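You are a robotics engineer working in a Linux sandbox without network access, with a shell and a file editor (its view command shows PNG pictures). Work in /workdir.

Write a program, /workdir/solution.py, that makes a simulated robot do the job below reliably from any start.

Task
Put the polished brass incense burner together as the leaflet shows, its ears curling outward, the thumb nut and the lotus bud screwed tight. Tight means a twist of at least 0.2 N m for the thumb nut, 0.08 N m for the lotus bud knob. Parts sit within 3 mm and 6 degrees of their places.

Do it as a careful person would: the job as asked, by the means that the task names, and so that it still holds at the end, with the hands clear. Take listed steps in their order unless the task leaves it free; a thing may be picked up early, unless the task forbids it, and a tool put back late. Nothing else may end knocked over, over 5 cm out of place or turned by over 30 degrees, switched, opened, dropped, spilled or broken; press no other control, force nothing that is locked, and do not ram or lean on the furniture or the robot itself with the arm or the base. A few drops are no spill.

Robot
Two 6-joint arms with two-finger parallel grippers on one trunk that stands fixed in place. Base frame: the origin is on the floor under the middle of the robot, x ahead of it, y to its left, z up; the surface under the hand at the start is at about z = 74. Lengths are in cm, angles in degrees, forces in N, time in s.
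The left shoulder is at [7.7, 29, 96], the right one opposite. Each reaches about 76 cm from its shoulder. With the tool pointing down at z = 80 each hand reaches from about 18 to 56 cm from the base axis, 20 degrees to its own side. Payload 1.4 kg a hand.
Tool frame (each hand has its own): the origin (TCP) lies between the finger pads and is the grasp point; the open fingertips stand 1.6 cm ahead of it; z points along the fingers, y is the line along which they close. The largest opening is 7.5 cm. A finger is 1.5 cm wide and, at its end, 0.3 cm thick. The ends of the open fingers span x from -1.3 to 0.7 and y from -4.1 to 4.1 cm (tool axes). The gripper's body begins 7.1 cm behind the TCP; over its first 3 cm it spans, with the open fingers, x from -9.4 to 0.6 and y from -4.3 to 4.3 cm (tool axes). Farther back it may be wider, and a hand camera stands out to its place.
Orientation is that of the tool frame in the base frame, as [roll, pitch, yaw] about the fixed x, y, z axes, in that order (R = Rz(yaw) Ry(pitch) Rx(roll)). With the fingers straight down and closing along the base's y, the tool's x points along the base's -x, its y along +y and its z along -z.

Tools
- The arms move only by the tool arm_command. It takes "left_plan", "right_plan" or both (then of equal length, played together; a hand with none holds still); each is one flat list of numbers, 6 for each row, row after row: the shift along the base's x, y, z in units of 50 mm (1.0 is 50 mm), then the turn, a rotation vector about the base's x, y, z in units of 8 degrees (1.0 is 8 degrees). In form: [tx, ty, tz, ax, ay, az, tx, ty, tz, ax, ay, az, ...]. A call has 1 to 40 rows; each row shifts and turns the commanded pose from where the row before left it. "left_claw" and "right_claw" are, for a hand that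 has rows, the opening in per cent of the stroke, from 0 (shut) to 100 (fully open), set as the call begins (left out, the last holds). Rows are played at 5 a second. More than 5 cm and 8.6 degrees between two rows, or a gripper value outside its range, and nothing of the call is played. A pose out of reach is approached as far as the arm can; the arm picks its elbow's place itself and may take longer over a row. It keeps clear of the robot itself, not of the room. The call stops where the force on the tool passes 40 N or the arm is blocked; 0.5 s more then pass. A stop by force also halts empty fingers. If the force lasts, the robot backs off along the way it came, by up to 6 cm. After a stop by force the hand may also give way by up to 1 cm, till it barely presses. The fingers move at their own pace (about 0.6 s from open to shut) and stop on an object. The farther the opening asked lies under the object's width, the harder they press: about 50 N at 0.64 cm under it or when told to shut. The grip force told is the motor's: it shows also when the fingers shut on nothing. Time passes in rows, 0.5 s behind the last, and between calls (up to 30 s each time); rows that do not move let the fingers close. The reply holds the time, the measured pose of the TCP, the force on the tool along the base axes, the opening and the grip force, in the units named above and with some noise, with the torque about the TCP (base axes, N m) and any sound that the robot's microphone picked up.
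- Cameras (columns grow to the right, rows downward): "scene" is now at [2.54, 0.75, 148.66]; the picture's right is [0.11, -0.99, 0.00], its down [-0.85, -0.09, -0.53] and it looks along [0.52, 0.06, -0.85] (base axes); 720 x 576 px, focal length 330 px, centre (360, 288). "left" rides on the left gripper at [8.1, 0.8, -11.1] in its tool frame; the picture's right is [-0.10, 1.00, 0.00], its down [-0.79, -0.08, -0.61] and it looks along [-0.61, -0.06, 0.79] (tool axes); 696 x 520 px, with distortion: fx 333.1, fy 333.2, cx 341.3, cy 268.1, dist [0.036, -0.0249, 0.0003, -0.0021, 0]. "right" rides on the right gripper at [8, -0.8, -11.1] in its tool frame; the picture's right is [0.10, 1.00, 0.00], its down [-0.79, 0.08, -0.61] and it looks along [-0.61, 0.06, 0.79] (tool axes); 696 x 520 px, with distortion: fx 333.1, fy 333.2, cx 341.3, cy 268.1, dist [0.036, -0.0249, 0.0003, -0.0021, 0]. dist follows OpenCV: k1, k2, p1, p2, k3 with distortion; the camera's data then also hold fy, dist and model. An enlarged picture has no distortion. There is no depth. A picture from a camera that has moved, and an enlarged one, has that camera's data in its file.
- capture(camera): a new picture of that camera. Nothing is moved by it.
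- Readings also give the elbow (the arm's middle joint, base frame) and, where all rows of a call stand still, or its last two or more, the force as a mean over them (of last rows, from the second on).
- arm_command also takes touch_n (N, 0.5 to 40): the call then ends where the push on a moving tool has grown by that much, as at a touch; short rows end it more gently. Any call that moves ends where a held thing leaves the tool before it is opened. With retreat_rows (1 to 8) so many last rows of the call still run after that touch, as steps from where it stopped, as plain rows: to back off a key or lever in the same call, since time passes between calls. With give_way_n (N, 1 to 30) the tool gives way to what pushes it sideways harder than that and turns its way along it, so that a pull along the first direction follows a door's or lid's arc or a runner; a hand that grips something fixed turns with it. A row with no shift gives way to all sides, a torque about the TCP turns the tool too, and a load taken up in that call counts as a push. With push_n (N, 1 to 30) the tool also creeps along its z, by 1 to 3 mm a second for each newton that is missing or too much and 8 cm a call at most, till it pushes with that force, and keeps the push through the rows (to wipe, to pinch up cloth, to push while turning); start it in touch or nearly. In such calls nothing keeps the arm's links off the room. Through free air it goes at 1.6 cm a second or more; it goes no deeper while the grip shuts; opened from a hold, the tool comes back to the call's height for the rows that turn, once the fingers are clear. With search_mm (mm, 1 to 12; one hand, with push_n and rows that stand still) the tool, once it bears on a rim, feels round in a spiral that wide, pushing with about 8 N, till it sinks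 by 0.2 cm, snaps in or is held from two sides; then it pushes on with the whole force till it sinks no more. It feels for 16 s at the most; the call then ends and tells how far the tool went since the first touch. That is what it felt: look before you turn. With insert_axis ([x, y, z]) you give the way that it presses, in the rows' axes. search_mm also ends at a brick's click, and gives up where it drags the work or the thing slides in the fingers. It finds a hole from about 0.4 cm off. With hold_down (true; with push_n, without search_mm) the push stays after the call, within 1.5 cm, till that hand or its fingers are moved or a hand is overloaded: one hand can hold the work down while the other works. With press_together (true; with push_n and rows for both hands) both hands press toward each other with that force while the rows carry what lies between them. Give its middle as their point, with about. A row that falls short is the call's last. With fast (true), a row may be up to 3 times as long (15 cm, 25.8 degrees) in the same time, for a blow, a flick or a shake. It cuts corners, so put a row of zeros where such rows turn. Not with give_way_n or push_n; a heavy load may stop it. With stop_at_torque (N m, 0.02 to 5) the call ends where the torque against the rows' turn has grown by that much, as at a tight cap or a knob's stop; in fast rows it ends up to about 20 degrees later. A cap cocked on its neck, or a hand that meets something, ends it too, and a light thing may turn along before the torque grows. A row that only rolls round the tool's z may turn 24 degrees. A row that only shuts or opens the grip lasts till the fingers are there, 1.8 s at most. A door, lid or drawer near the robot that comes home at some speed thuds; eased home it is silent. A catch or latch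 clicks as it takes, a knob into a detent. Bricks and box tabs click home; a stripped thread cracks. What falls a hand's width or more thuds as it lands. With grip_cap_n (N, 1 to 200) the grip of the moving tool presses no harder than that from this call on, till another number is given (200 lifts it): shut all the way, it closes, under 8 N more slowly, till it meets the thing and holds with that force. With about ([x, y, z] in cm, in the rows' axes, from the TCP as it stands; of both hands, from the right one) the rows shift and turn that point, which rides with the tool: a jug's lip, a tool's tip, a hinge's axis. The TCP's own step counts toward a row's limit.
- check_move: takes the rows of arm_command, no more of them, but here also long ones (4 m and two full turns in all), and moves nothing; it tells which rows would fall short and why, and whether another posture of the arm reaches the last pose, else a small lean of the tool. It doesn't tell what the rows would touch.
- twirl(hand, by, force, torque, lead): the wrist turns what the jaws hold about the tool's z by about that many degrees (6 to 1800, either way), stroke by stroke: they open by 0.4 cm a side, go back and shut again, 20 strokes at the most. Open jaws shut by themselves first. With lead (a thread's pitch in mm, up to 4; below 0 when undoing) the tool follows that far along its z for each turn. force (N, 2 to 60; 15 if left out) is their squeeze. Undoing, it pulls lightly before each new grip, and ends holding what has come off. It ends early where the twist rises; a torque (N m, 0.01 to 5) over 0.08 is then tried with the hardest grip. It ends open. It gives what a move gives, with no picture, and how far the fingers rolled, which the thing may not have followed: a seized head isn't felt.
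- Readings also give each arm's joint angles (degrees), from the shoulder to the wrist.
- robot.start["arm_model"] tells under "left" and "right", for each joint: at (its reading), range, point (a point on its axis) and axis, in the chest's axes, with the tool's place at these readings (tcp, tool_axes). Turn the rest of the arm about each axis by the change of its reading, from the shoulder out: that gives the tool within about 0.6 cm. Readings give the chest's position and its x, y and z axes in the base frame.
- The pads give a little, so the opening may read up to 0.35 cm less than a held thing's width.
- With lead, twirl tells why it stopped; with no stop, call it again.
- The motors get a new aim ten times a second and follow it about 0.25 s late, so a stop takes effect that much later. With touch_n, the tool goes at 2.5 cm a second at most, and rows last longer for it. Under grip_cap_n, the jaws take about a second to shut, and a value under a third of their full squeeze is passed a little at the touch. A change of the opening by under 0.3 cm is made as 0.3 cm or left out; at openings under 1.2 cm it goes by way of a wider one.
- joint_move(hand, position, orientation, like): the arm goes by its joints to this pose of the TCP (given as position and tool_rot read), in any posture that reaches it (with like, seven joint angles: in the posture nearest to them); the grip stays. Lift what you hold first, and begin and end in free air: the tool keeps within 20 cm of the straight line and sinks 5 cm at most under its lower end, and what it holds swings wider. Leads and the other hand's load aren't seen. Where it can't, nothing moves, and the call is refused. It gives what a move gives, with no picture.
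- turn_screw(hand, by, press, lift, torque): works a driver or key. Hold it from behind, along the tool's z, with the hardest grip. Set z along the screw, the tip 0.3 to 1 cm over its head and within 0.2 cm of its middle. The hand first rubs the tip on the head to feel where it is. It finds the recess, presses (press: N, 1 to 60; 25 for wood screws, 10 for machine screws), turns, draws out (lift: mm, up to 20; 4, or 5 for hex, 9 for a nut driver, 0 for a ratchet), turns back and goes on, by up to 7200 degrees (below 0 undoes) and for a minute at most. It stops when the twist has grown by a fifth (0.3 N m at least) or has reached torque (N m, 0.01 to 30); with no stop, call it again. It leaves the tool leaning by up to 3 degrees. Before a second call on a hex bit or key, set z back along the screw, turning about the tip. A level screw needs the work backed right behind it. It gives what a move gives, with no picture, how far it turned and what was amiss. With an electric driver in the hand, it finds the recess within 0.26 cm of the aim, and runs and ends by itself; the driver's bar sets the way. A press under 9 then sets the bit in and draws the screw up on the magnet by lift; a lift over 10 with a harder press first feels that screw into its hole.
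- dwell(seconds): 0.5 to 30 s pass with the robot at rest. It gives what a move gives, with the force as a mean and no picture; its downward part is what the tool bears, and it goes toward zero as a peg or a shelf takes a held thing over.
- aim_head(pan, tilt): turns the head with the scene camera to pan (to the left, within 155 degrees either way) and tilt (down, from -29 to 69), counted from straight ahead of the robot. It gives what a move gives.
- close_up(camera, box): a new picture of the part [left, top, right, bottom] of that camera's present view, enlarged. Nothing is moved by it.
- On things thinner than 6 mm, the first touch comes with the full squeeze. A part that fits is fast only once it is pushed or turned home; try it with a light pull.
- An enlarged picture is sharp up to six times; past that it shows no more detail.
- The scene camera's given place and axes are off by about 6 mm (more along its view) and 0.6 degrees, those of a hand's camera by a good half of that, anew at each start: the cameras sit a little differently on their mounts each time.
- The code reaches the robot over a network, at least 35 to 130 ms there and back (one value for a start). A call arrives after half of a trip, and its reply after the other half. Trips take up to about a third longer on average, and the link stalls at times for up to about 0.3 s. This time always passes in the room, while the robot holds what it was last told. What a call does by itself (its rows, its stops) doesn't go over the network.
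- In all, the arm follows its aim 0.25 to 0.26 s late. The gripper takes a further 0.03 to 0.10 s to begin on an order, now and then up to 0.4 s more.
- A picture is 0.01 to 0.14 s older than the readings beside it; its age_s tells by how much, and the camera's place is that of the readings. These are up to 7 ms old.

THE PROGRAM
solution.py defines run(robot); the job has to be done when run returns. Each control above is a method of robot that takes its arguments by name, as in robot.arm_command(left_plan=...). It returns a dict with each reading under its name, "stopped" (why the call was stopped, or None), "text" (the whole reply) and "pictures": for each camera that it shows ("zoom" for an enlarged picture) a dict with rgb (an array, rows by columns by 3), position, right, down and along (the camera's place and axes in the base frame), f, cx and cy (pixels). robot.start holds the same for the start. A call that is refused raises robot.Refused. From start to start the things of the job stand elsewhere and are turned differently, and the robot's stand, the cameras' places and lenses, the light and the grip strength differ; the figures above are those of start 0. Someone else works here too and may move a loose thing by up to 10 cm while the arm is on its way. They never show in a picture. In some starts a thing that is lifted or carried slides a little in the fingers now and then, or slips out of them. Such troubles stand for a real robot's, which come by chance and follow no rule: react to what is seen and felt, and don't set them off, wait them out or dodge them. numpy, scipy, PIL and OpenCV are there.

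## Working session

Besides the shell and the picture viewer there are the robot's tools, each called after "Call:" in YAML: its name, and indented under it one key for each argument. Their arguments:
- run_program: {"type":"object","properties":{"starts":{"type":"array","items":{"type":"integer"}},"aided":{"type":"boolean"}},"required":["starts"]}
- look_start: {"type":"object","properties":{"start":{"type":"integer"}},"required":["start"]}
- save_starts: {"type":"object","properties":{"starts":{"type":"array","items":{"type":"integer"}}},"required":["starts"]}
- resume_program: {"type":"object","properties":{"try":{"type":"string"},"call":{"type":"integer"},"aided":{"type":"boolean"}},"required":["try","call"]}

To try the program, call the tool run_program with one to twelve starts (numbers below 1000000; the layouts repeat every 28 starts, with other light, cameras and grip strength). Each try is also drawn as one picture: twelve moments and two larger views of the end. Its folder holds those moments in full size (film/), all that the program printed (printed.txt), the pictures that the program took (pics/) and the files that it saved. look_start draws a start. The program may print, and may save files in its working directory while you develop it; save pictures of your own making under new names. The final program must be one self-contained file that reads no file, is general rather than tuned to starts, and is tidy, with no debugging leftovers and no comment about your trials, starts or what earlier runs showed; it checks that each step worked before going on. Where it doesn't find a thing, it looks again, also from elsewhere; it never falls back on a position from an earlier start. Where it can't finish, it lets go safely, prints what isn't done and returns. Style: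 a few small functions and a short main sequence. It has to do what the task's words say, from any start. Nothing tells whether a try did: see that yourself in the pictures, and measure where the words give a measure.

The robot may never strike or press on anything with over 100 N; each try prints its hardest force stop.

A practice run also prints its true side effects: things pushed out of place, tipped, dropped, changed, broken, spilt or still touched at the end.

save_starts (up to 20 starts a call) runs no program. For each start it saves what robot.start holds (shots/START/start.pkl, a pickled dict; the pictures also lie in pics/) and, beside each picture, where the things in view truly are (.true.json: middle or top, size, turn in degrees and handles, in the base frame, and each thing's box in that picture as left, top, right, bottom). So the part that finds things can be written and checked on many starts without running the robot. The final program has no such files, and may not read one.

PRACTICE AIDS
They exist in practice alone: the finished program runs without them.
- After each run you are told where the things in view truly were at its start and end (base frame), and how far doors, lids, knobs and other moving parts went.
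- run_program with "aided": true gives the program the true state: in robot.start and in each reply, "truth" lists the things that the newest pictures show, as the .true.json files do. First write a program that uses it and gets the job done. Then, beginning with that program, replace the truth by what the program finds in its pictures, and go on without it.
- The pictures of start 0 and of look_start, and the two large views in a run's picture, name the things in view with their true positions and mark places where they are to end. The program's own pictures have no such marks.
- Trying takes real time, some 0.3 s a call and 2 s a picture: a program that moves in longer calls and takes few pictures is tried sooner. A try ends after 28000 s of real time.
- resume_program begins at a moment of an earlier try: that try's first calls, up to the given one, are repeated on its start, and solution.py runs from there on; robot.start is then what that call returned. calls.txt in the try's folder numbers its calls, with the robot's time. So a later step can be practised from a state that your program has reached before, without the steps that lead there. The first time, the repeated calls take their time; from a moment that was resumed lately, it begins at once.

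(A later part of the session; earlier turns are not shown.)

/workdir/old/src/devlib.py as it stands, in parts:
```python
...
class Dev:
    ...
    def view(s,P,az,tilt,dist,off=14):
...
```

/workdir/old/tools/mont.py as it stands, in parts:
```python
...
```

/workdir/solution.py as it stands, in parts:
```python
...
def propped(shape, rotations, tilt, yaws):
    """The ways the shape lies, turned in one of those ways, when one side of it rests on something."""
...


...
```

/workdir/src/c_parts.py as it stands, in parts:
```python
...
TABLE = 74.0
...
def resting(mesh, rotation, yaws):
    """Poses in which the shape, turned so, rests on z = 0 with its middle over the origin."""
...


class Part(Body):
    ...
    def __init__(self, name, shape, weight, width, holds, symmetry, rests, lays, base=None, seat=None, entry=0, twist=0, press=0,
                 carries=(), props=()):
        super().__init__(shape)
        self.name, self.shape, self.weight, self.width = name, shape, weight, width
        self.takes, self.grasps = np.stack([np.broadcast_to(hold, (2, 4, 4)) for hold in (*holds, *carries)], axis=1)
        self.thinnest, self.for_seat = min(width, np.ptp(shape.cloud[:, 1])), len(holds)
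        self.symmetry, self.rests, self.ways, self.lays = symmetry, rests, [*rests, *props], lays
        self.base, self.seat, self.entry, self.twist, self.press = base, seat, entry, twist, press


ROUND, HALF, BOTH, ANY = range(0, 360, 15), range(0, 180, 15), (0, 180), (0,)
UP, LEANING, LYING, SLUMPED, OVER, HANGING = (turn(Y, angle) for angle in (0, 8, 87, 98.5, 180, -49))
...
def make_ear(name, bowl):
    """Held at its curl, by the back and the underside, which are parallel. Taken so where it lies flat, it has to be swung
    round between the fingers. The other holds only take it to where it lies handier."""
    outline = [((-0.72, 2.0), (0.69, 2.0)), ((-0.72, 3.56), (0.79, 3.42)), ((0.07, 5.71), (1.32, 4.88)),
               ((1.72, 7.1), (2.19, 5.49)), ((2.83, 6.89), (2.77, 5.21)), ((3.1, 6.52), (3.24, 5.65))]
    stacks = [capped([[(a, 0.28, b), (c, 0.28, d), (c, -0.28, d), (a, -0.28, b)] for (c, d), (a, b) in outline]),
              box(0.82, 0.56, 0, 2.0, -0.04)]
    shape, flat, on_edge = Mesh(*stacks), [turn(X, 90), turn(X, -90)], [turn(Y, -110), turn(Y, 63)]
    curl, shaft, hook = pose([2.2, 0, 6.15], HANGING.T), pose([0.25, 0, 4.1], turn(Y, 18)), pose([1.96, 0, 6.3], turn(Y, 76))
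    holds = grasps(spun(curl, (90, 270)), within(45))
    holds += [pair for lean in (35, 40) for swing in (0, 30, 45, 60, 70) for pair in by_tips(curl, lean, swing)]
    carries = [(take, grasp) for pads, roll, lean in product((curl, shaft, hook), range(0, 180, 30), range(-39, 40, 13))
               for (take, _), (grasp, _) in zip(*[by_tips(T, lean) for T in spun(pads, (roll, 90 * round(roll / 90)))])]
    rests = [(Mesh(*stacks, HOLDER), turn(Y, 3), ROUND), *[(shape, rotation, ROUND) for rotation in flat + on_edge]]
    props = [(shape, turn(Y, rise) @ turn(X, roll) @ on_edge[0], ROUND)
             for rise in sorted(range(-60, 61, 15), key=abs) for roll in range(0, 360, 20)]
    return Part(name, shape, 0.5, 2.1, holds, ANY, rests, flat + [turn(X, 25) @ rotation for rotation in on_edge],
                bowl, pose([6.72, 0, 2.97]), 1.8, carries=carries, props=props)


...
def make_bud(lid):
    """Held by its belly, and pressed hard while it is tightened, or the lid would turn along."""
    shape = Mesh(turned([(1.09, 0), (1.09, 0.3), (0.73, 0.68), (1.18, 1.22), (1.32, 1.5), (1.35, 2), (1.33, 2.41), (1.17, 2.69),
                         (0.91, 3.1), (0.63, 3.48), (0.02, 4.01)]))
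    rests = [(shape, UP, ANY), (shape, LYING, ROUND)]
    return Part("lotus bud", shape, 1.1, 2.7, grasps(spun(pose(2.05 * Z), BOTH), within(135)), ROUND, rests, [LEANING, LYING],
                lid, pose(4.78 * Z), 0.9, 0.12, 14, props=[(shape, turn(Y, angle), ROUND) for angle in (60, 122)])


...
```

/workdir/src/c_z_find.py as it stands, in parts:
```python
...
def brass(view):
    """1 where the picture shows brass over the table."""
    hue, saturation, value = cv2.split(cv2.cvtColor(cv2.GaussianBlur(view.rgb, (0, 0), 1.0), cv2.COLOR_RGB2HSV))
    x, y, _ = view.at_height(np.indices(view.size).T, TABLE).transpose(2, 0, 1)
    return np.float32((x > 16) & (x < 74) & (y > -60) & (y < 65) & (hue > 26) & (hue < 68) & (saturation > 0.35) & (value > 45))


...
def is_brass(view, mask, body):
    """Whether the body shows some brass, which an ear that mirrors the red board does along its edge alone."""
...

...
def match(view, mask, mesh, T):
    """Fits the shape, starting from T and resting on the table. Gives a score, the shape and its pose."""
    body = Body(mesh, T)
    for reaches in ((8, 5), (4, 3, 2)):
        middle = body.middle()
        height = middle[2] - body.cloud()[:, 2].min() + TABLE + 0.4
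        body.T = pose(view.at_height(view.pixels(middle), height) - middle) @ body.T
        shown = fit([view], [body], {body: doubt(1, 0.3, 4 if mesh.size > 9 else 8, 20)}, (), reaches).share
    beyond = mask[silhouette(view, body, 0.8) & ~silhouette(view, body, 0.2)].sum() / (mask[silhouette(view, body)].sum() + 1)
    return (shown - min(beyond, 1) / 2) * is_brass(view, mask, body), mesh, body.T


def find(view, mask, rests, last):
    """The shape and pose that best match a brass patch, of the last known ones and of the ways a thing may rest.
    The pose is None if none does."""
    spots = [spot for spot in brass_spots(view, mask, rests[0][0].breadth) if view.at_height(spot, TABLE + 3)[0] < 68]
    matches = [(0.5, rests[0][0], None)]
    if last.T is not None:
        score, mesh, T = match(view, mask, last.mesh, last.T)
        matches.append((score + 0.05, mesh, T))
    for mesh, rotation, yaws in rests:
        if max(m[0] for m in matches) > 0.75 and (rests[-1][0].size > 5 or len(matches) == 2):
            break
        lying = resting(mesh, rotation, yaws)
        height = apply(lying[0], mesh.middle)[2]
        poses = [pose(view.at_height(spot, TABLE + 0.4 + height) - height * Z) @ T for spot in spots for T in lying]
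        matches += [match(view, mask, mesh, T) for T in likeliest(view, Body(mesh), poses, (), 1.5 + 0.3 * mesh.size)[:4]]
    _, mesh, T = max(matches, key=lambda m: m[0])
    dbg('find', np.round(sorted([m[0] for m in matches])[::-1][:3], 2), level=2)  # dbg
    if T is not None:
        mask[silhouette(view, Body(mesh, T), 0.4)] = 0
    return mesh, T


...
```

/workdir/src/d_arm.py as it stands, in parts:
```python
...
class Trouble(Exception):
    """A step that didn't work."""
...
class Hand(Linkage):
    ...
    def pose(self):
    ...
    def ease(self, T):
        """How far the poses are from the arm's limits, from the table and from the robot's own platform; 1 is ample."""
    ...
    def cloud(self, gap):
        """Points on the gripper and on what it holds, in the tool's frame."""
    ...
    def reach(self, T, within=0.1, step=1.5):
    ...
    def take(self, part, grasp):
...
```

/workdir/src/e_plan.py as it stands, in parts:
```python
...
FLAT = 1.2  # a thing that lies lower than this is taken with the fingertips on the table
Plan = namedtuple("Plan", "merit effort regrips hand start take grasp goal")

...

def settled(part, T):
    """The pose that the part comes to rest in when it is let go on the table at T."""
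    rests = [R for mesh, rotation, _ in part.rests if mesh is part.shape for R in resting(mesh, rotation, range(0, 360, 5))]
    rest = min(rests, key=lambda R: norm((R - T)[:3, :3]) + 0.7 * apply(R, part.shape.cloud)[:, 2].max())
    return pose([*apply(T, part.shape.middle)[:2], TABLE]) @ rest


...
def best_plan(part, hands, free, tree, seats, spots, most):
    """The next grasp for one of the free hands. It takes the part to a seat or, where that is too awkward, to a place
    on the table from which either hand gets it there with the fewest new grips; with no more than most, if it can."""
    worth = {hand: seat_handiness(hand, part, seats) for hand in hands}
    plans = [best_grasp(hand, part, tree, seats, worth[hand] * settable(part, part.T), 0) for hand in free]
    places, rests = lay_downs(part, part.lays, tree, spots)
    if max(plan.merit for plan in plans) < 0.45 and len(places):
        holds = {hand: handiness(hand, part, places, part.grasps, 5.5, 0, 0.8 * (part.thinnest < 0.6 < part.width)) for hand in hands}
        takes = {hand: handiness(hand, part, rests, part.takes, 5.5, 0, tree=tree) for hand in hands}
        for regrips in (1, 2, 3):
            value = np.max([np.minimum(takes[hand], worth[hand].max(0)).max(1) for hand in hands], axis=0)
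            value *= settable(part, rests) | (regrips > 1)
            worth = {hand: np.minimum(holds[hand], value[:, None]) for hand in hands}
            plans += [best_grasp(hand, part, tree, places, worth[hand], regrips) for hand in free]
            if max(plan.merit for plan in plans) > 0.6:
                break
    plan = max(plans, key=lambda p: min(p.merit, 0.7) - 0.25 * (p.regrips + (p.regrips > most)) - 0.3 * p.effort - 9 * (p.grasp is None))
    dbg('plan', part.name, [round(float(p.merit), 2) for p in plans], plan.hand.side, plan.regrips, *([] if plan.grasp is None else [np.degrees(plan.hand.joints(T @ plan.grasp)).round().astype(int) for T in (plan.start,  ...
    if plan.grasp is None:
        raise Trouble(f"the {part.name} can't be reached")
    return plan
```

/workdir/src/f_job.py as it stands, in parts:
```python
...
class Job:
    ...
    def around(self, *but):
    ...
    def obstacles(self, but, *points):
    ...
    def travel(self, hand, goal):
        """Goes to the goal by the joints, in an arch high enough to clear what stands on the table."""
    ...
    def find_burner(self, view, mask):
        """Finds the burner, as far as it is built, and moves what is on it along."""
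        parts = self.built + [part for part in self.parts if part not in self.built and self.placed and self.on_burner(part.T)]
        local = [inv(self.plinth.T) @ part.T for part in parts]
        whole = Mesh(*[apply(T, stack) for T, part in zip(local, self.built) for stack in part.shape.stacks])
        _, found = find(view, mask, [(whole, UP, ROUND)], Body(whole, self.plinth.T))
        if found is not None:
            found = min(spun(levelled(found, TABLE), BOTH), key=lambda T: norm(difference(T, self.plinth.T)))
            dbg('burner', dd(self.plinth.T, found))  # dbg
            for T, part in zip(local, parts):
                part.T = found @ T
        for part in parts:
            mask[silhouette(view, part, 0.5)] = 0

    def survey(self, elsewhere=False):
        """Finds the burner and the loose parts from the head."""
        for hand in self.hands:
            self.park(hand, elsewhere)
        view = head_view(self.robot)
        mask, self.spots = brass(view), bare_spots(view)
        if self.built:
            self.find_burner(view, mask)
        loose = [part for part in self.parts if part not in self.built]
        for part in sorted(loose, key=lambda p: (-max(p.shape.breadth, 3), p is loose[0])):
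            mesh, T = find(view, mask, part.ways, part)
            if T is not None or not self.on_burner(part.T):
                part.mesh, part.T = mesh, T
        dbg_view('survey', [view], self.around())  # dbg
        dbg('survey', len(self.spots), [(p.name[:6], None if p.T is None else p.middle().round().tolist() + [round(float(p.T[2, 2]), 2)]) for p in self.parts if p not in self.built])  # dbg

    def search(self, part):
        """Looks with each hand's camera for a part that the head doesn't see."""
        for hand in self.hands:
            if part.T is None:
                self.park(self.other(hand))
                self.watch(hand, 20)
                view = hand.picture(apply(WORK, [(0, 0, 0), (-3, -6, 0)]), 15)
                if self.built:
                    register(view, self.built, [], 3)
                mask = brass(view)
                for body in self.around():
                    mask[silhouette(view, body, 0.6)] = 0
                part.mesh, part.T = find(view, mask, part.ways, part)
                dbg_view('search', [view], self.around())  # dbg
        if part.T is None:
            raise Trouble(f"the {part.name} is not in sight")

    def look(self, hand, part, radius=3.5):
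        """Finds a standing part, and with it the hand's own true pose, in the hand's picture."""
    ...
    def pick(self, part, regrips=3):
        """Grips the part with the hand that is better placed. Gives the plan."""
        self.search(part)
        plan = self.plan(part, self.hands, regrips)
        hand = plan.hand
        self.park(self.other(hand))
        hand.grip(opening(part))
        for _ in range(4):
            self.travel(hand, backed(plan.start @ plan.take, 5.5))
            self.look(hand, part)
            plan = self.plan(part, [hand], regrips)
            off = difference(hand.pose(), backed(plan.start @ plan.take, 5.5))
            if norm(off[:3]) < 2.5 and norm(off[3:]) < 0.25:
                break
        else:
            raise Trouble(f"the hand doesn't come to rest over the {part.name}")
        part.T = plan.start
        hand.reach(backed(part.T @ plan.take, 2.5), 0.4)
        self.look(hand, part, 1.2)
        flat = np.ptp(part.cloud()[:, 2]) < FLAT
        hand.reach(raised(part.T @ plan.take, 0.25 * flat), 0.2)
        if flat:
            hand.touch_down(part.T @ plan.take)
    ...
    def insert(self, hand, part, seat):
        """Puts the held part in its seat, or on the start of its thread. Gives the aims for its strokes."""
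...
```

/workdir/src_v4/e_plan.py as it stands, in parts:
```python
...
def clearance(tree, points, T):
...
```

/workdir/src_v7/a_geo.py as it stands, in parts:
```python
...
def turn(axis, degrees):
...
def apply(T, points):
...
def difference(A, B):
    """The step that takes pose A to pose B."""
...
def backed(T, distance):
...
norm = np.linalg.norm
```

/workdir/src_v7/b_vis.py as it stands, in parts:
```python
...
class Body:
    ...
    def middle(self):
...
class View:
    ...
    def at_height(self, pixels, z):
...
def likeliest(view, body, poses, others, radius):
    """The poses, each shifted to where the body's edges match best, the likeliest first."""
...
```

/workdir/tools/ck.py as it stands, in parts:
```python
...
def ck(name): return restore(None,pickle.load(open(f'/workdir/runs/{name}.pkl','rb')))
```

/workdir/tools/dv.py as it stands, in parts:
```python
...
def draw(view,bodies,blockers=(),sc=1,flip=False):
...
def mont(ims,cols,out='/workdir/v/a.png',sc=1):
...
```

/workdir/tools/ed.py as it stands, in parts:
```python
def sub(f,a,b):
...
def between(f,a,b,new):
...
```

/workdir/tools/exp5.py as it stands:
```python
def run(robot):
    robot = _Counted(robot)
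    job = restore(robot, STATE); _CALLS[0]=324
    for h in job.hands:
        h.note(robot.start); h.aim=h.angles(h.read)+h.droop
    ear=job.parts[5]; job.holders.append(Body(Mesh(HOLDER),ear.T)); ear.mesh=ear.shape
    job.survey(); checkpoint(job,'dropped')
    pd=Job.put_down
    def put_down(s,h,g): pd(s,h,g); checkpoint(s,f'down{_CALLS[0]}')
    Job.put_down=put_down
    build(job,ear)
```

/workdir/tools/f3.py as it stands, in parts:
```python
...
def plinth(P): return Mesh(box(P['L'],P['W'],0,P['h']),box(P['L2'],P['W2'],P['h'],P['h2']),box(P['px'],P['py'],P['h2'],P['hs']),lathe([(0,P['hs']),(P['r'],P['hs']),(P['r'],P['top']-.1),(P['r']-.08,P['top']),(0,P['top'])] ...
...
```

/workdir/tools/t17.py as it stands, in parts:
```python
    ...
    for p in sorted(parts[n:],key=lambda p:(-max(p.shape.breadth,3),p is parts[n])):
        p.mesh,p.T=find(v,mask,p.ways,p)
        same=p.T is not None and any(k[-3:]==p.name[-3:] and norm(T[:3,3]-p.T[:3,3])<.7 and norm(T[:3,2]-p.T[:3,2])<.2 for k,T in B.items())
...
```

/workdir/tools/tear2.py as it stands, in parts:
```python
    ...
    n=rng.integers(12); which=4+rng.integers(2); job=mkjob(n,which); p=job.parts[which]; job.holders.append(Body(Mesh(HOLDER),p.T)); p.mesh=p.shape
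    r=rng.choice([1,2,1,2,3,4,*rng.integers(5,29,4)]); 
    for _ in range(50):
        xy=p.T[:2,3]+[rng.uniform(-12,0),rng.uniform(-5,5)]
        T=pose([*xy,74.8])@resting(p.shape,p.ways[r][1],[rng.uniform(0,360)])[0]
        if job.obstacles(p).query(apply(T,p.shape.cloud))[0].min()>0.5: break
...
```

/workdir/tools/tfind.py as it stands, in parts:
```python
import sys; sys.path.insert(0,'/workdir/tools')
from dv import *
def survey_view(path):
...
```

```bash
cd /workdir; export OMP_NUM_THREADS=1; python3 - <<'E'
import sys; sys.path.insert(0,'/workdir/tools')
from ed import *
f='c_parts.py'
sub(f,'props=[(shape, turn(Y, angle), ROUND) for angle in (60, 122)])','props=[(shape, turn(Y, 122), ROUND)])')
sub(f,'self.symmetry, self.rests, self.ways, self.lays = symmetry, rests, [*rests, *props], lays','self.symmetry, self.rests, self.props, self.lays = symmetry, rests, props, lays')
f='c_z_find.py'
sub(f,'def find(view, mask, rests, last):','def find(view, mask, last, rests, props=()):')
sub(f,'''of the ways a thing may rest.
    The pose is None if none does."""''','''of the ways a thing may rest or,
    less likely, be propped. The pose is None if none does."""''')
between(f,'''    for mesh, rotation, yaws in rests:''','''    _, mesh, T = max(''','''    for count, (mesh, rotation, yaws) in enumerate([*rests, *props]):
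        if max(m[0] for m in matches) > 0.75 and (mesh.size > 5 or len(matches) == 2):
            break
        lying = resting(mesh, rotation, yaws)
        height = apply(lying[0], mesh.middle)[2]
        poses = [pose(view.at_height(spot, TABLE + 0.4 + height) - height * Z) @ T for spot in spots for T in lying]
        for T in likeliest(view, Body(mesh), poses, (), 1.5 + 0.3 * mesh.size)[:4]:
            score, T = match(view, mask, mesh, T)
            matches.append((score - 0.06 * (count >= len(rests)), mesh, T))
''')
sub(f,'score, mesh, T = match(view, mask, last.mesh, last.T)\n        matches.append((score + 0.05, mesh, T))','score, T = match(view, mask, last.mesh, last.T)\n        matches.append((score + 0.05, last.mesh, T))')
sub(f,'* is_brass(view, mask, body), mesh, body.T','* is_brass(view, mask, body), body.T')
sub(f,'Gives a score, the shape and its pose.','Gives a score and its pose.')
f='f_job.py'
sub(f,'find(view, mask, [(whole, UP, ROUND)], Body(whole, self.plinth.T))','find(view, mask, Body(whole, self.plinth.T), [(whole, UP, ROUND)])')
sub(f,'mesh, T = find(view, mask, part.ways, part)\n','mesh, T = find(view, mask, part, part.rests, part.props)\n')
sub(f,'part.T = find(view, mask, part.ways, part)','part.T = find(view, mask, part, part.rests, part.props)')
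for t in ('t17','tear2'):
    s=open(f'tools/{t}.py').read().replace('find(v,mask,p.ways,p)','find(v,mask,p,p.rests,p.props)').replace('p.ways[r]','[*p.rests,*p.props][r]').replace('integers(5,29,4)','integers(5,167,4)'); open(f'tools/{t}.py','w').write(s)
E
cd tools; python3 t17.py ../runs/037_start18/d001 ../runs/030_start9/d001 ../runs/037_start21/d001; python3 -c "
import cv2,numpy as np
a=cv2.imread('../runs/037_start16/d001_survey.jpg')[0:450,0:700]; b=cv2.imread('../runs/030_start9/d001_survey.jpg')[0:450,650:1350]
cv2.imwrite('/tmp/m2.jpg',np.hstack([a,b]))"
```

```text
037_start18/d001 0.88 0.97 0.94 0.90 0.92 0.89H 0.88H 0.89 12s
030_start9/d001 0.91 0.94 0.93 0.88 0.92 0.89H 0.77 0.86 67s
037_start21/d001 0.87 0.88 0.93 0.88 0.86 0.90H 0.86H 0.78 lotus bud (array([ 39., -24.,  76.]), array([-0.8 ,  0.22, -0.55])) 12s
```

View /tmp/m2.jpg

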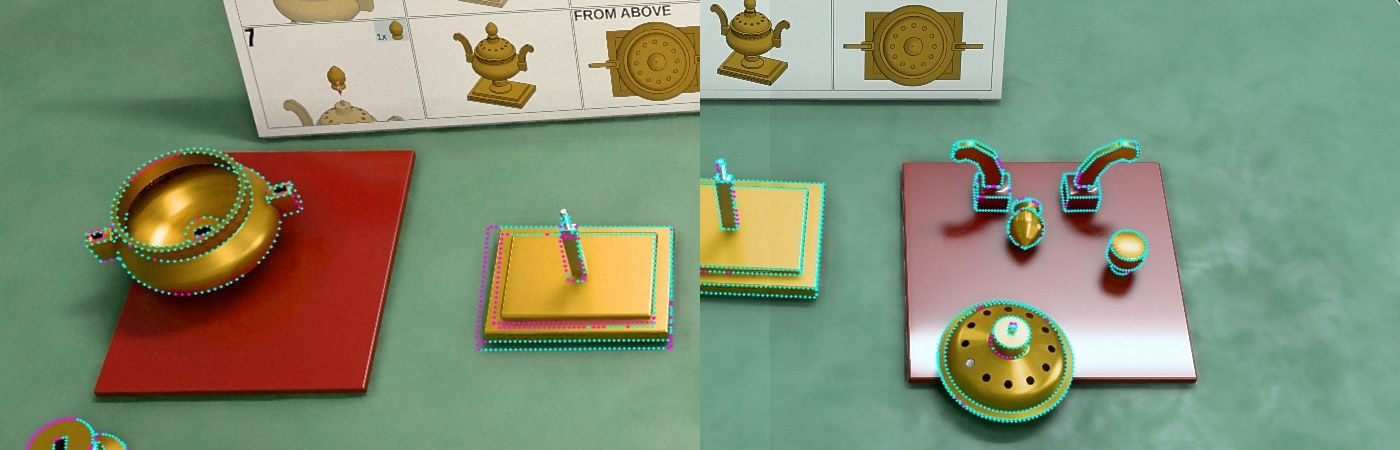

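```bash
cd /workdir; export OMP_NUM_THREADS=1; python3 - <<'E'
import sys; sys.path.insert(0,'/workdir/tools')
from ed import *
sub('c_parts.py','sorted(range(-60, 61, 15), key=abs)','(0, -15, 15, -30, -45, 30, -60)')
E
sed -i 's/integers(5,167,4)/integers(5,131,4)/' tools/tear2.py
cd tools; python3 t17.py ../runs/030_start9/d001 & python3 t17.py ../runs/038_start16/d001; wait; cd ..; python3 tools/build.py dev tools/exp5.py runs/037_start16/ck_first_ear.pkl
```

```text
030_start9/d001 0.91 0.94 0.93 0.88 0.92 0.89H 0.68H 0.86 38s
038_start16/d001 0.92 0.78 0.83 second ear (array([56., -4., 77.]), array([ 0.28, -0.33, -0.9 ])) 41s
resume at call 309
```

Call:
resume_program:
  try: "037_start16"
  call: 324

```text
start 16: the program ran to its end; ended at 1330 s after 81 calls; force stops 0; side effects: none; picture: runs/039_start16/film.png
truly, at the start (base frame, cm): brass plinth middle [51.2, 16.1, 79.0], turned -90.0 degrees; burner stem middle [35.6, 49.9, 76.0], turned -164.0 degrees; burner bowl middle [54.5, 45.7, 78.1], turned -71.0 degrees; burner ear middle [57.6, 0.0, 78.3], turned 90.0 degrees; burner ear middle [57.6, -9.9, 78.3], turned -90.0 degrees; pierced burner lid middle [43.2, -1.0, 77.6], turned 102.0 degrees; thumb nut middle [54.1, -12.2, 76.3], turned 3.0 degrees; lotus bud knob middle [44.6, -12.5, 76.8], turned -90.0 degrees; square red lacquer board middle [51.4, -5.0, 75.3], turned -90.0 degrees; long red lacquer board middle [53.1, 41.5, 74.4], turned -89.0 degrees
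truly, at the end (base frame, cm): brass plinth middle [30.5, -10.3, 79.0], turned -65.0 degrees; burner stem middle [30.6, -10.2, 78.2], turned 114.0 degrees; burner bowl middle [30.5, -10.3, 83.5], turned -68.0 degrees; burner ear middle [57.5, -6.6, 75.1], turned -78.0 degrees; burner ear middle [33.6, -17.8, 86.6], turned -68.0 degrees; pierced burner lid middle [42.9, -1.3, 77.6], turned 99.0 degrees; thumb nut middle [30.5, -10.3, 84.1], turned 58.0 degrees; lotus bud knob middle [43.7, -12.9, 76.8], turned -93.0 degrees; long red lacquer board middle [53.1, 41.5, 74.4], turned -89.0 degrees
Trying again: the second ear is not in the fingers.
Trying again: the second ear is not in sight.
Trying again: the second ear can't be reached.
Trying again: the second ear can't be reached.
Trying again: the second ear can't be reached.
Trying again: the second ear can't be reached.
Trying again: the second ear can't be reached.
Trying again: the second ear can't be reached.
```

```bash
cd /workdir; cut -c1-200 runs/039_start16/log.txt | head -48; ls runs/039_start16/*.jpg | xargs -n1 basename | tr '\n' ' '
```

```text
      . find [0.72 0.54 0.52]
[330 11s] burner [ 0.11  0.08  0.07 -0.35  0.11  0.39]
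      . find [0.97 0.5 ]
      . find [0.9 0.5]
      . find [0.83 0.55 0.5 ]
[330 44s] survey 54 [('second', [56.0, -4.0, 78.0, -0.9]), ('lid', [42.0, -1.0, 77.0, 1.0]), ('lotus ', [43.0, -12.0, 76.0, 1.0])]
[330 44s] CHECKPOINT dropped call 330
[330 64s] plan second ear [-1.0, -1.0, -1.0, 0.54, -1.0, 0.54, -1.0, 0.54] right 1 [ 21  62  47  51 -27 -76] [ 44  67  42  45  -9 102] [48. 12. 76.] [-0.3  0.9 -0.3]
      . travel right [55.41 -9.14 81.09] [ 18.  54.  52.  56. -29. -79.] [2.5, 2.5, 2.5, 2.5, 2.5, 2.5]
      .    guesses [0.16 0.58 0.69 0.63 0.69 0.73] [-68.  43.  57.  39.  54.  63.]
[333 84s] look second ear 0.87 jump [-0.89  0.89 -0.84  2.29 -0.62  0.18] part [55.53 -3.94 77.74] [ 0.28 -0.4  -0.87] 
[333 100s] plan second ear [-1.0, 0.38, 0.38, 0.38] right 1 [ 17  64  42  56 -35 -79] [48 62 47 50  0 88] [44. 13. 76.] [-0.6  0.7 -0.3]
      .    guesses [0.67 0.75] [92. 81.]
[335 111s] look second ear 0.76 jump [-0.15 -0.42  0.04 -1.36 -0.75 -2.  ] part [55.55 -3.87 77.69] [ 0.27 -0.38 -0.88] 
[339 122s] grip second ear 0.0 40.7 [ 0.13  0.25  0.03  0.42 -0.32  0.31]
[340 123s] no grip 0.0 41.0 [-0.6, -0.9, 1.4]
[340 123s] TROUBLE the second ear is not in the fingers
      . travel right [ 26. -44.  98.] [-36.  11.  77.  96.   2.  -7.] [0.5, 0.5, 0.5, 0.5, 0.5, 0.5]
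      . find [0.7  0.59 0.59]
[351 144s] burner [ 0.    0.    0.   -0.   -0.   -0.17]
      . find [0.96 0.5 ]
      . find [0.8 0.5]
      . find [0.5  0.32 0.32]
[351 174s] survey 54 [('second', None), ('lid', [42.0, -1.0, 77.0, 1.0]), ('lotus ', [42.0, -12.0, 76.0, 0.96])]
      . travel left [33.4  12.51 95.  ] [-31.  13.  82.  77.  17.  63.] [2.5, 2.5, 2.5, 2.5, 2.5, 2.5]
      .    guesses [0.59 0.75] [201. 365.]
      . find [0.5]
      . travel left [26. 44. 98.] [33.  9. 82. 91. -1.  5.] [2.5, 2.5, 2.5, 2.5, 2.5, 2.5]
      . travel right [ 31.47 -31.76  95.  ] [-10.   5.  89.  93. -18. -99.] [2.5, 2.5, 2.5, 2.5, 2.5, 2.5]
      .    guesses [0.37 0.7  0.7 ] [-37. 320. 328.]
      . find [0.5]
[358 207s] TROUBLE the second ear is not in sight
      . travel left [ 16.  56. 102.] [ 68.  17.  62. 102.  -1.   2.] [2.5, 2.5, 2.5, 2.5, 2.5, 2.5]
      . travel right [ 16. -56. 102.] [-70.  20.  56. 107.   2.  -3.] [2.5, 2.5, 2.5, 2.5, 2.5, 2.5]
      . find [0.72 0.59 0.57]
[366 223s] burner [ 0.02 -0.01  0.    0.   -0.    0.08]
      . find [0.97 0.5 ]
      . find [0.88 0.5 ]
      . find [0.5  0.45 0.36]
[366 287s] survey 54 [('second', None), ('lid', [42.0, -1.0, 77.0, 1.0]), ('lotus ', [42.0, -12.0, 77.0, 0.92])]
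      . travel right [ 26. -44.  98.] [-36.  11.  77.  96.   2.  -7.] [2.5, 2.5, 2.5, 2.5, 2.5, 2.5]
      . travel left [33.42 12.5  95.  ] [-31.  13.  82.  77.  17.  63.] [2.5, 2.5, 2.5, 2.5, 2.5, 2.5]
      .    guesses [0.61 0.76] [218. 374.]
      . find [0.55 0.51 0.5 ]
[370 334s] plan second ear [-1.0, -1.0, -1.0, -1.0, -1.0, -1.0, -1.0, -1.0] left 0
[370 334s] TROUBLE the second ear can't be reached
      . travel left [26. 44. 98.] [33.  9. 82. 91. -1.  5.] [2.5, 2.5, 2.5, 2.5, 2.5, 2.5]
      . find [0.72 0.54 0.51]
d001_survey.jpg d002_look_second_ear.jpg d003_look_second_ear.jpg d004_survey.jpg d005_search.jpg d006_search.jpg d007_survey.jpg d008_search.jpg d009_survey.jpg d010_survey.jpg d011_survey.jpg d012_survey.jpg d013_survey.jpg 
```

```bash
cd /workdir; python3 -c "
import cv2,numpy as np
r='runs/039_start16/'
a=cv2.resize(cv2.imread(r+'d004_survey.jpg')[150:280,770:950],(554,400),interpolation=cv2.INTER_CUBIC)
b=[cv2.resize(cv2.imread(r+f),(535,400)) for f in ('d002_look_second_ear.jpg','d003_look_second_ear.jpg')]
cv2.imwrite('/tmp/m2.jpg',np.hstack([*b,a]))"; ls runs/039_start16/film
```

```text
00_931s.png
01_938s.png
02_999s.png
03_1033s.png
04_1087s.png
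05_1106s.png
06_1185s.png
07_1217s.png
08_1258s.png
09_1298s.png
10_1330s.png
11_1330s.png
```

View /tmp/m2.jpg

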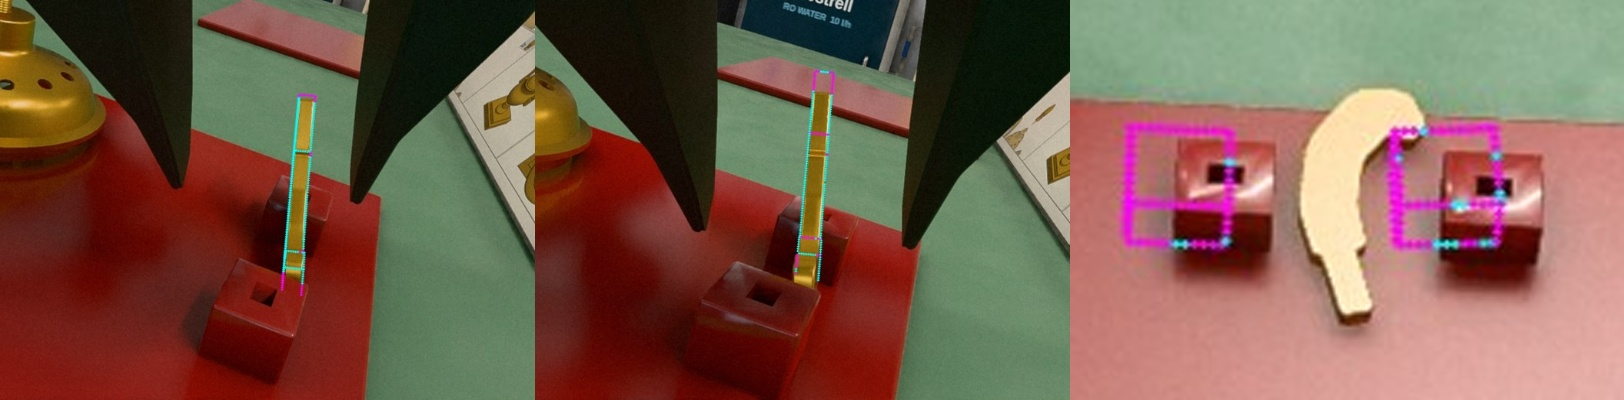

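```bash
cd /workdir; export OMP_NUM_THREADS=1; python3 - <<'E'
import sys; sys.path.insert(0,'/workdir/tools')
from ed import *
f='c_z_find.py'
sub(f,'''    return np.float32((x > 16) & (x < 74) & (y > -60) & (y < 65) & (hue > 26) & (hue < 68) & (saturation > 0.35) & (value > 45))''',
'''    golden = (hue > 26) & (hue < 68) & (saturation > np.where(value > 235, 0.15, 0.35)) & (value > 45)
    return np.float32(golden & (x > 16) & (x < 74) & (y > -60) & (y < 65))''')
f='f_job.py'
sub(f,'''        loose = [part for part in self.parts if part not in self.built]
''','''        for holder in self.holders:
            _, holder.T = match(view, mask, holder.mesh, likeliest(view, holder, [holder.T], (), 2.5)[0])
        loose = [part for part in self.parts if part not in self.built]
''')
between(f,'''        for _ in range(4):
            self.travel(hand, backed(plan.start''','''        flat = ''','''        for _ in range(4):
            self.travel(hand, vantage(plan, part, self.obstacles(part)))
            self.look(hand, part)
            plan = self.plan(part, [hand], regrips)
            off = difference(hand.pose(), backed(plan.start @ plan.take, 5.5))
            if norm(off[:3]) < 2.5 + ASIDE * edge_on(plan, part) and norm(off[3:]) < 0.25:
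                break
        else:
            raise Trouble(f"the hand doesn't come to rest over the {part.name}")
        part.T = plan.start
        hand.reach(backed(part.T @ plan.take, 5.5 if edge_on(plan, part) else 2.5), 0.4)
        if not edge_on(plan, part):
            self.look(hand, part, 1.2)
''')
f='e_plan.py'
sub(f,'Plan = namedtuple','ASIDE = 6  # how far to one side a hand looks from, if it would see only the edge of a thing\nPlan = namedtuple')
sub(f,'''def settled(''','''def edge_on(plan, part):
    """Whether the fingers close on the faces of a flat part, of which their camera then sees only the edge."""
    return part.thinnest < part.width and abs(plan.take[1, 1]) > 0.8


def vantage(plan, part, tree):
    """The tool's pose for the look before the take."""
    hand, T = plan.hand, backed(plan.start @ plan.take, 5.5)
    poses = [T @ pose(side * ASIDE * edge_on(plan, part) * Y) for side in (-1, 1)]
    return max(poses, key=lambda T: min(hand.ease(T), hand.clearance(tree, hand.cloud(hand.gap), T) / 2))


def settled(''')
sub(f,'0.8 * (part.thinnest < 0.6 < part.width)','0.8 * (part.thinnest < part.width)')
E
cat > tools/t18.py <<'E'
from tfind import *
from ck import *
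job=ck('039_start16/ck_dropped'); v,B=survey_view('../runs/039_start16/d004')
import dv
dv.head_view=lambda r:v; job.park=lambda *a:None; job.survey(); ear=job.parts[5]
print([h.middle() for h in job.holders]); m=brass(v)
mont([draw(v,job.around())[100:450,650:1150],np.dstack([m*255]*3).astype(np.uint8)[100:450,650:1150]],2,'/tmp/a.png')
job.plan(ear,job.hands)
E
cat tools/ck.py; cd tools; python3 t18.py
```

```text
import sys; sys.path.insert(0,'/workdir/tools')
from tplan import *
import pickle as _pickle
_CALLS=[0]; src=open('/workdir/src/x_dbg.py').read(); exec(src[src.index('def restore'):src.index('_NAMES = ')])
def ck(name): return restore(None,pickle.load(open(f'/workdir/runs/{name}.pkl','rb')))
find [0.7  0.6  0.55]
burner [ 0.    0.    0.   -0.   -0.   -0.17]
find [0.96 0.5 ]
find [0.8 0.5]
find [0.9 0.9 0.5]
survey 54 [('second', [56.0, -6.0, 75.0, -0.03]), ('lid', [42.0, -1.0, 77.0, 1.0]), ('lotus ', [42.0, -12.0, 76.0, 0.96])]
[array([55.05, -8.98, 75.31]), array([55.45, -2.16, 75.3 ])]
plan second ear [-1.0, -1.0, -1.0, 0.06, -1.0, 0.06, -1.0, 0.06] right 1 [30 60 55 36 19 32] [ 55  64  47  38 -21 -30] [36. 16. 74.] [-0.3  0.9  0. ]
```

View /tmp/a.png

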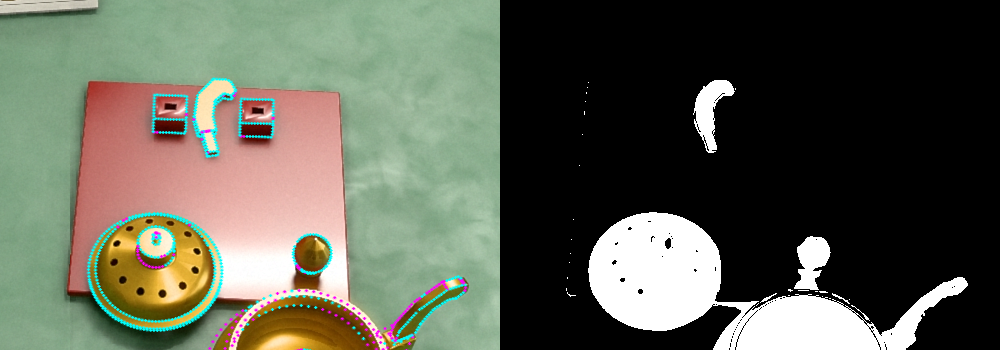

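```bash
cd /workdir; export OMP_NUM_THREADS=1; python3 - <<'E'
import sys; sys.path.insert(0,'/workdir/tools')
from ed import *
f='c_parts.py'
sub(f,'''    curl, shaft, hook = pose([2.2, 0, 6.15], HANGING.T), pose([0.25, 0, 4.1], turn(Y, 18)), pose([1.96, 0, 6.3], turn(Y, 76))
''','''    pinches = curl, *_ = [pose([x, 0, z], turn(Y, run)) for x, z, run in ((2.2, 6.15, 49), (1.96, 6.3, 76), (0.25, 4.1, 18), (0, 1.1, 0))]
''')
sub(f,'product((curl, shaft, hook), range','product(pinches, range')
E
cd tools; python3 t18.py | tail -1; cd ..; python3 tools/build.py dev tools/exp5.py runs/037_start16/ck_first_ear.pkl
```

```text
plan second ear [-1.0, -1.0, -1.0, 0.14, -1.0, 0.14, -1.0, 0.14] right 1 [27 60 50 47  4 16] [ 59  55  61  57 -23 -68] [27. 11. 74.] [-0.6  0.8  0. ]
resume at call 309
```

Call:
resume_program:
  try: "037_start16"
  call: 324

```text
start 16: the program ran to its end; ended at 1904 s after 223 calls; force stops 0; side effects: burner ear0 is still touched; picture: runs/040_start16/film.png
truly, at the start (base frame, cm): brass plinth middle [51.2, 16.1, 79.0], turned -90.0 degrees; burner stem middle [35.6, 49.9, 76.0], turned -164.0 degrees; burner bowl middle [54.5, 45.7, 78.1], turned -71.0 degrees; burner ear middle [57.6, 0.0, 78.3], turned 90.0 degrees; burner ear middle [57.6, -9.9, 78.3], turned -90.0 degrees; pierced burner lid middle [43.2, -1.0, 77.6], turned 102.0 degrees; thumb nut middle [54.1, -12.2, 76.3], turned 3.0 degrees; lotus bud knob middle [44.6, -12.5, 76.8], turned -90.0 degrees; square red lacquer board middle [51.4, -5.0, 75.3], turned -90.0 degrees; long red lacquer board middle [53.1, 41.5, 74.4], turned -89.0 degrees
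truly, at the end (base frame, cm): brass plinth middle [30.5, -10.3, 79.0], turned -65.0 degrees; burner stem middle [30.6, -10.2, 78.2], turned 114.0 degrees; burner bowl middle [30.5, -10.3, 83.5], turned -68.0 degrees; burner ear middle [27.7, 45.8, 74.3], turned 139.0 degrees; burner ear middle [33.6, -17.8, 86.6], turned -68.0 degrees; pierced burner lid middle [43.1, -0.9, 77.6], turned 102.0 degrees; thumb nut middle [30.5, -10.3, 84.1], turned 58.0 degrees; lotus bud knob middle [44.5, -12.4, 76.8], turned -90.0 degrees; long red lacquer board middle [53.1, 41.5, 74.4], turned -89.0 degrees
Trying again: the second ear is not in the fingers.
Trying again: the left arm was stopped in row 13 (left hand): the held thing left the tool; the commanded pose is now the measured one.
Trying again: the second ear is not in the fingers.
Trying again: the second ear is not in the fingers.
Trying again: the second ear is not in the fingers.
Trying again: the second ear is not in the fingers.
Trying again: the second ear is not in the fingers.
Trying again: the second ear is not in the fingers.
```

```bash
cd /workdir; grep -v '^      \.' runs/040_start16/log.txt | grep -v -E 'burner|no grip' | sed -E 's/\[\(.stopped.*//; s/survey 5. //; s/, \(.lid.*//; s/second ear/E/; s/plan E \[[^]]*, ([-0-9.]+)\]/plan \1/; s/  +/ /g' | cut -c1-170 | head -90
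```

```text
[330 33s] [('second', [56.0, -4.0, 78.0, -0.9])
[330 33s] CHECKPOINT dropped call 330
[330 55s] plan 1.07 right 1 [ 22 58 51 48 -37 -73] [ 41 64 46 46 0 100] [48. 12. 76.] [-0.3 0.9 -0.3]
[333 77s] look E 0.82 jump [-1.18 0.51 -0.08 -2.46 -1.14 -3.16] part [55.4 -3.99 77.76] [ 0.26 -0.42 -0.87] 
[333 104s] plan 1.07 right 1 [ 21 62 41 56 -35 -74] [39 69 38 51 -5 97] [48. 12. 76.] [-0.3 0.9 -0.3]
[337 123s] grip E 0.0 40.4 [ 0.12 0.02 0.2 0. -0.39 0.09]
[338 124s] TROUBLE the E is not in the fingers
[349 183s] [('second', [56.0, -4.0, 78.0, -0.92])
[349 193s] plan 0.52 right 1 [ 16 71 30 61 -55 -75] [44 63 47 47 2 83] [44. 13. 76.] [-0.6 0.7 -0.3]
[352 210s] look E 0.8 jump [ 0.07 -0.24 0.22 -0.75 -0.53 0.7 ] part [55.92 -3.67 77.54] [ 0.16 -0.37 -0.92] 
[352 220s] plan 0.6 right 1 [ 16 70 31 59 -55 -73] [44 63 47 47 2 84] [44. 13. 76.] [-0.6 0.7 -0.3]
[356 231s] grip E 0.48 52.9 [ 0.05 0.06 0.26 -0.05 -0.06 0.13]
[357 234s] lift 0.48 [-0.01 -0.2 0.59 -0.15 0.02 0.19]
[359 244s] sink 2.03 [-0.05 0.16 2.12 0.17 0.02 -0.06] 0.48
[360 247s] sink 0.92 [-0.2 -0.06 0.71 -0.13 0.58 -0.22] 0.48
[361 250s] sink -0.49 [ 0.38 0.57 0.45 1.59 -0.63 0.02] 0.48
[365 258s] look E 0.77 jump [ -0.34 1.28 -0.51 -1.44 1.32 -10.94] part [41.38 15.57 74.22] [-0.5 0.87 -0. ] 
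[365 258s] CHECKPOINT down365 call 365
[365 259s] plan -1.0 left 0 [ -29 72 140 -113 -16 -1] [-72 0 133 -1 -13 88] [27. -3. 83.] [0. 0. 1.]
[369 271s] look E 0.7 jump [-0.1 -0.59 0.25 0.07 -0.07 -0.01] part [41.38 15.57 74.21] [-0.7 0.72 0.03] 
[369 272s] plan E [0.9] left 0 [-39 63 139 -96 -40 -9] [-70 0 134 -2 -12 88] [27. -3. 83.] [0. 0. 1.]
[371 278s] look E 0.73 jump [ 0.16 0.03 -0.18 -1.2 0.1 -0.7 ] part [41.38 15.57 74.23] [-0.7 0.71 0.02] 
[371 279s] plan E [0.9] left 0 [-40 62 139 -94 -41 -9] [-72 0 133 -1 -14 88] [27. -3. 83.] [0. 0. 1.]
[373 284s] look E 0.73 jump [-0.28 0.13 0.16 -0.05 0.38 0.47] part [41.39 15.58 74.2 ] [-0.7 0.72 0.03] 
[376 290s] grip E 2.21 52.6 [-0.25 -0.03 0.07 0.16 0.74 0.07]
[377 293s] lift 2.21 [ 0.1 0.03 0.11 -0.25 -0.04 0.2 ]
[379 303s] sink 1.86 [ 0.03 -0. 1.92 0.12 -0.36 0. ] 2.21
[380 306s] sink 0.72 [ 0.1 0.14 1.07 0.91 -0.16 -0.53] 2.21
[381 310s] sink -0.13 [ 0.2 0.53 1.03 3.43 0.43 -1.75] 2.21
[384 316s] REPLY stopped in row 13 (left hand): the held thing left the tool; the commanded pose is now the measured one 
[384 316s] TROUBLE the left arm was stopped in row 13 (left hand): the held thing left the tool; the commanded pose is now the measured one
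[396 341s] [('second', [28.0, 35.0, 75.0, -0.14])
[396 362s] plan -1.0 left 1 [ -3 49 94 69 -17 20] [ 26 52 81 72 8 -21] [30. 36. 74.] [0.6 0.8 0. ]
[400 384s] look E 0.64 jump [ 0.61 -0.41 -1.65 1.15 1.85 -0.04] part [27.69 35.31 74.57] [ 0.82 -0.48 -0.31] 
[400 409s] plan 1.12 left 1 [ 1 47 90 72 -11 11] [ 31 38 95 57 7 -35] [30. 36. 74.] [0.6 0.8 0. ]
[402 428s] look E 0.74 jump [ 0.06 -0.07 0.05 1.43 -0.54 -0.45] part [27.7 35.31 74.58] [ 0.82 -0.48 -0.3 ] 
[402 447s] plan 1.12 left 1 [ 2 47 89 73 -9 13] [ 32 38 95 57 8 -34] [30. 36. 74.] [0.6 0.8 0. ]
[404 463s] look E 0.66 jump [ 0.05 0.1 0.18 -0.29 0.6 0.11] part [27.7 35.31 74.59] [ 0.84 -0.51 -0.2 ] 
[406 468s] grip E 0.0 37.5 [-0.04 -0.02 -0.16 -0.01 0.21 -0.06]
[407 469s] TROUBLE the E is not in the fingers
[418 491s] [('second', [27.0, 35.0, 75.0, -0.09])
[418 505s] plan -1.0 left 1 [ 2 42 98 70 -8 29] [ 27 48 85 71 9 -19] [30. 36. 74.] [0.6 0.8 0. ]
[421 523s] look E 0.69 jump [ 0.23 -0.55 0.35 0.84 2.3 -0.15] part [27.42 34.61 75.07] [ 0.82 -0.53 -0.23] 
[421 548s] plan 1.12 left 1 [ 6 45 92 71 -3 21] [ 33 37 99 52 8 -33] [30. 36. 74.] [0.6 0.8 0. ]
[423 566s] look E 0.73 jump [ 0.02 0.02 0.23 1.92 0.59 -0.02] part [27.45 34.63 75.14] [ 0.83 -0.52 -0.21] 
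[423 593s] plan 1.12 left 1 [ 8 44 93 70 0 24] [ 34 37 100 51 10 -32] [30. 36. 74.] [0.6 0.8 0. ]
[425 611s] look E 0.77 jump [-0.11 0.29 0.82 0.73 0.98 -0.16] part [27.45 34.63 75.18] [ 0.86 -0.5 -0.02] 
[429 620s] grip E 0.0 41.0 [-0.16 -0.02 0.04 -0.06 0.22 0.1 ]
[430 621s] TROUBLE the E is not in the fingers
[442 647s] [('second', [27.0, 34.0, 75.0, -0.11])
[442 662s] plan -1.0 left 1 [ 0 41 103 62 -9 20] [24 47 88 66 6 -2] [29. 37. 74.] [0.9 0.5 0. ]
[445 682s] look E 0.66 jump [ 0.3 -0.24 -0.67 -0.43 -1.02 3.26] part [27.36 34.13 74.69] [ 0.93 -0.34 -0.14] 
[445 696s] plan 0.84 left 1 [ -1 41 103 64 -11 22] [ 29 46 89 67 11 -14] [30. 36. 74.] [0.6 0.8 0. ]
[447 711s] look E 0.69 jump [-0.2 0.13 -0.02 -0.84 1.08 0.09] part [27.34 34.12 74.56] [ 0.92 -0.35 -0.18] 
[449 717s] grip E 0.0 38.7 [-0.1 0.1 0.08 0.05 0.32 0.14]
[450 718s] TROUBLE the E is not in the fingers
[460 737s] survey 49 [('second', [27.0, 34.0, 75.0, -0.13])
[460 751s] plan -1.0 left 1 [ -1 39 103 63 -11 20] [23 46 89 67 4 -1] [29. 37. 74.] [0.9 0.5 0. ]
[464 772s] look E 0.71 jump [ 0.25 -0.3 0.46 -0.09 -0.85 0.05] part [27.16 33.97 75.07] [ 0.94 -0.31 -0.13] 
[464 800s] plan 0.76 left 1 [ 0 41 103 63 -11 20] [23 47 89 67 3 -1] [29. 37. 74.] [0.9 0.5 0. ]
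[466 819s] look E 0.67 jump [-0.39 0.26 0.13 -1.08 -0.24 0.03] part [27.15 33.98 75.03] [ 0.93 -0.33 -0.14] 
[468 823s] grip E 0.77 53.0 [ 0.05 0.03 -0.08 0.19 -0.23 -0.08]
[469 826s] lift 0.77 [ 0.16 0.14 -0.11 -0.21 0.06 0.1 ]
[471 834s] sink 1.73 [-0.03 -0.02 1.79 -0.07 -0.02 0.24] 0.77
[472 837s] sink 0.59 [-0.08 -0.08 1.11 -0.44 0.46 0.31] 0.77
[473 840s] sink -0.09 [-0.14 -0.1 1.06 -0.73 0.41 0.44] 0.77
[477 847s] look E 0.74 jump [ 0.29 -0.19 -1.05 -0.32 0.11 -3.4 ] part [30.84 39.92 74.25] [ 0.87 0.5 -0. ] 
[477 847s] CHECKPOINT down477 call 477
[477 848s] plan -1.0 left 0 [ 46 112 0 144 32 -4] [-47 -6 138 -5 6 -78] [27. -3. 83.] [0. 0. 1.]
[480 853s] look E 0.74 jump [-0.88 0.53 0.1 0.4 -2.18 0.54] part [30.84 39.92 74.25] [ 0.87 0.5 -0.01] 
[480 854s] plan E [0.9] left 0 [ 45 112 0 145 32 -7] [-50 -6 136 -2 4 -79] [27. -3. 83.] [0. 0. 1.]
[482 857s] look E 0.79 jump [ 0.17 -0.41 0.33 4.78 3.87 -0.19] part [30.83 39.93 74.14] [ 0.86 0.5 -0.01] 
[487 865s] grip E 0.0 41.5 [-0.33 0.11 0.65 0.19 1.49 0.16]
[488 866s] TROUBLE the E is not in the fingers
[497 882s] survey 49 [('second', [31.0, 41.0, 74.0, -0.01])
[497 884s] plan -1.0 left 0 [ 45 113 0 147 31 0] [-46 -3 136 -5 11 -81] [27. -3. 83.] [0. 0. 1.]
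[500 894s] look E 0.72 jump [-0.19 1.18 -0.43 -4.16 -2.68 -1.46] part [30.74 40.63 74.44] [ 0.88 0.47 -0.02] 
[500 896s] plan E [0.89] left 0 [ 44 111 0 144 32 -8] [-51 -7 138 -3 2 -82] [27. -3. 83.] [0. 0. 1.]
[502 900s] look E 0.8 jump [-0.17 -0.06 0.36 1.19 0.84 0.02] part [30.71 40.65 74.27] [ 0.88 0.47 -0. ] 
[507 908s] grip E 0.0 37.1 [ 0.22 0.17 0.17 0.94 -0.57 -0.16]
[508 909s] TROUBLE the E is not in the fingers
[517 925s] survey 47 [('second', [31.0, 40.0, 75.0, -0.04])
[517 939s] plan -1.0 left 1 [23 48 86 72 9 1] [39 44 93 66 7 -9] [25. 41. 74.] [0.6 0.8 0. ]
[520 951s] look E 0.75 jump [ 0.13 -0.64 0.59 0.04 0.03 1.82] part [30.84 39.51 74.73] [ 0.9 0.43 -0.04] 
[520 977s] plan 1.12 left 1 [23 49 85 72 8 4] [39 45 93 65 6 -7] [25. 41. 74.] [0.6 0.8 0. ]
[522 991s] look E 0.75 jump [-0.07 0.08 0.43 0.38 3.13 -0.81] part [30.84 39.52 74.82] [ 0.9 0.43 -0.01] 
[527 999s] grip E 0.82 53.1 [ 0.12 0.24 0.31 0.52 -0. -0.06]
[528 1002s] lift 0.77 [ 0.1 -0.71 -0.21 1.52 -0.51 0.17]
[530 1009s] sink 1.84 [ 0.04 0.03 1.9 0.27 -0.03 0.17] 0.77
[531 1012s] sink 0.7 [ 0.1 0.07 1.22 0.27 -0.03 0.08] 0.77
```

```bash
cd /workdir; ls runs/040_start16/*.jpg | xargs -n1 basename | sed 's/_second_ear.jpg//; s/.jpg//' | tr '\n' ' '; grep -n 'travel' runs/040_start16/log.txt | sed -n '10,13p' | cut -c1-120; r=runs/040_start16; python3 tools/mont.py /tmp/m1.jpg 4 0.55 $r/d002_l*.jpg $r/d004_l*.jpg $r/d005_l*.jpg $r/d008_l*.jpg $r/d010_l*.jpg $r/d012_l*.jpg $r/d016_l*.jpg $r/d025_l*.jpg
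```

```text
d001_survey d002_look d003_survey d004_look d005_look d006_look d007_look d008_look d009_survey d010_look d011_look d012_look d013_survey d014_look d015_look d016_look d017_survey d018_look d019_look d020_survey d021_look d022_look d023_look d024_look d025_look d026_survey d027_look d028_look d029_survey d030_look d031_look d032_look d033_look d034_look 60:      . travel right [ 16. -56. 102.] [-73.  15.  63. 103.  -3. -18.] [2.5, 2.5, 2.5, 2.5, 2.5, 2.5]
68:      . travel right [ 26. -44.  98.] [-39.   6.  83.  92.  -3. -21.] [2.5, 2.5, 2.5, 2.5, 2.5, 2.5]
69:      . travel left [28.16 33.42 80.85] [ -6.  46.  86.  81. -16.  17.] [2.5, 2.5, 2.5, 2.5, 2.5, 2.5]
75:      . travel left [30.85 33.11 80.33] [ -0.  45.  80.  84. -11.  10.] [2.5, 2.5, 2.5, 2.5, 2.5, 2.5]
```

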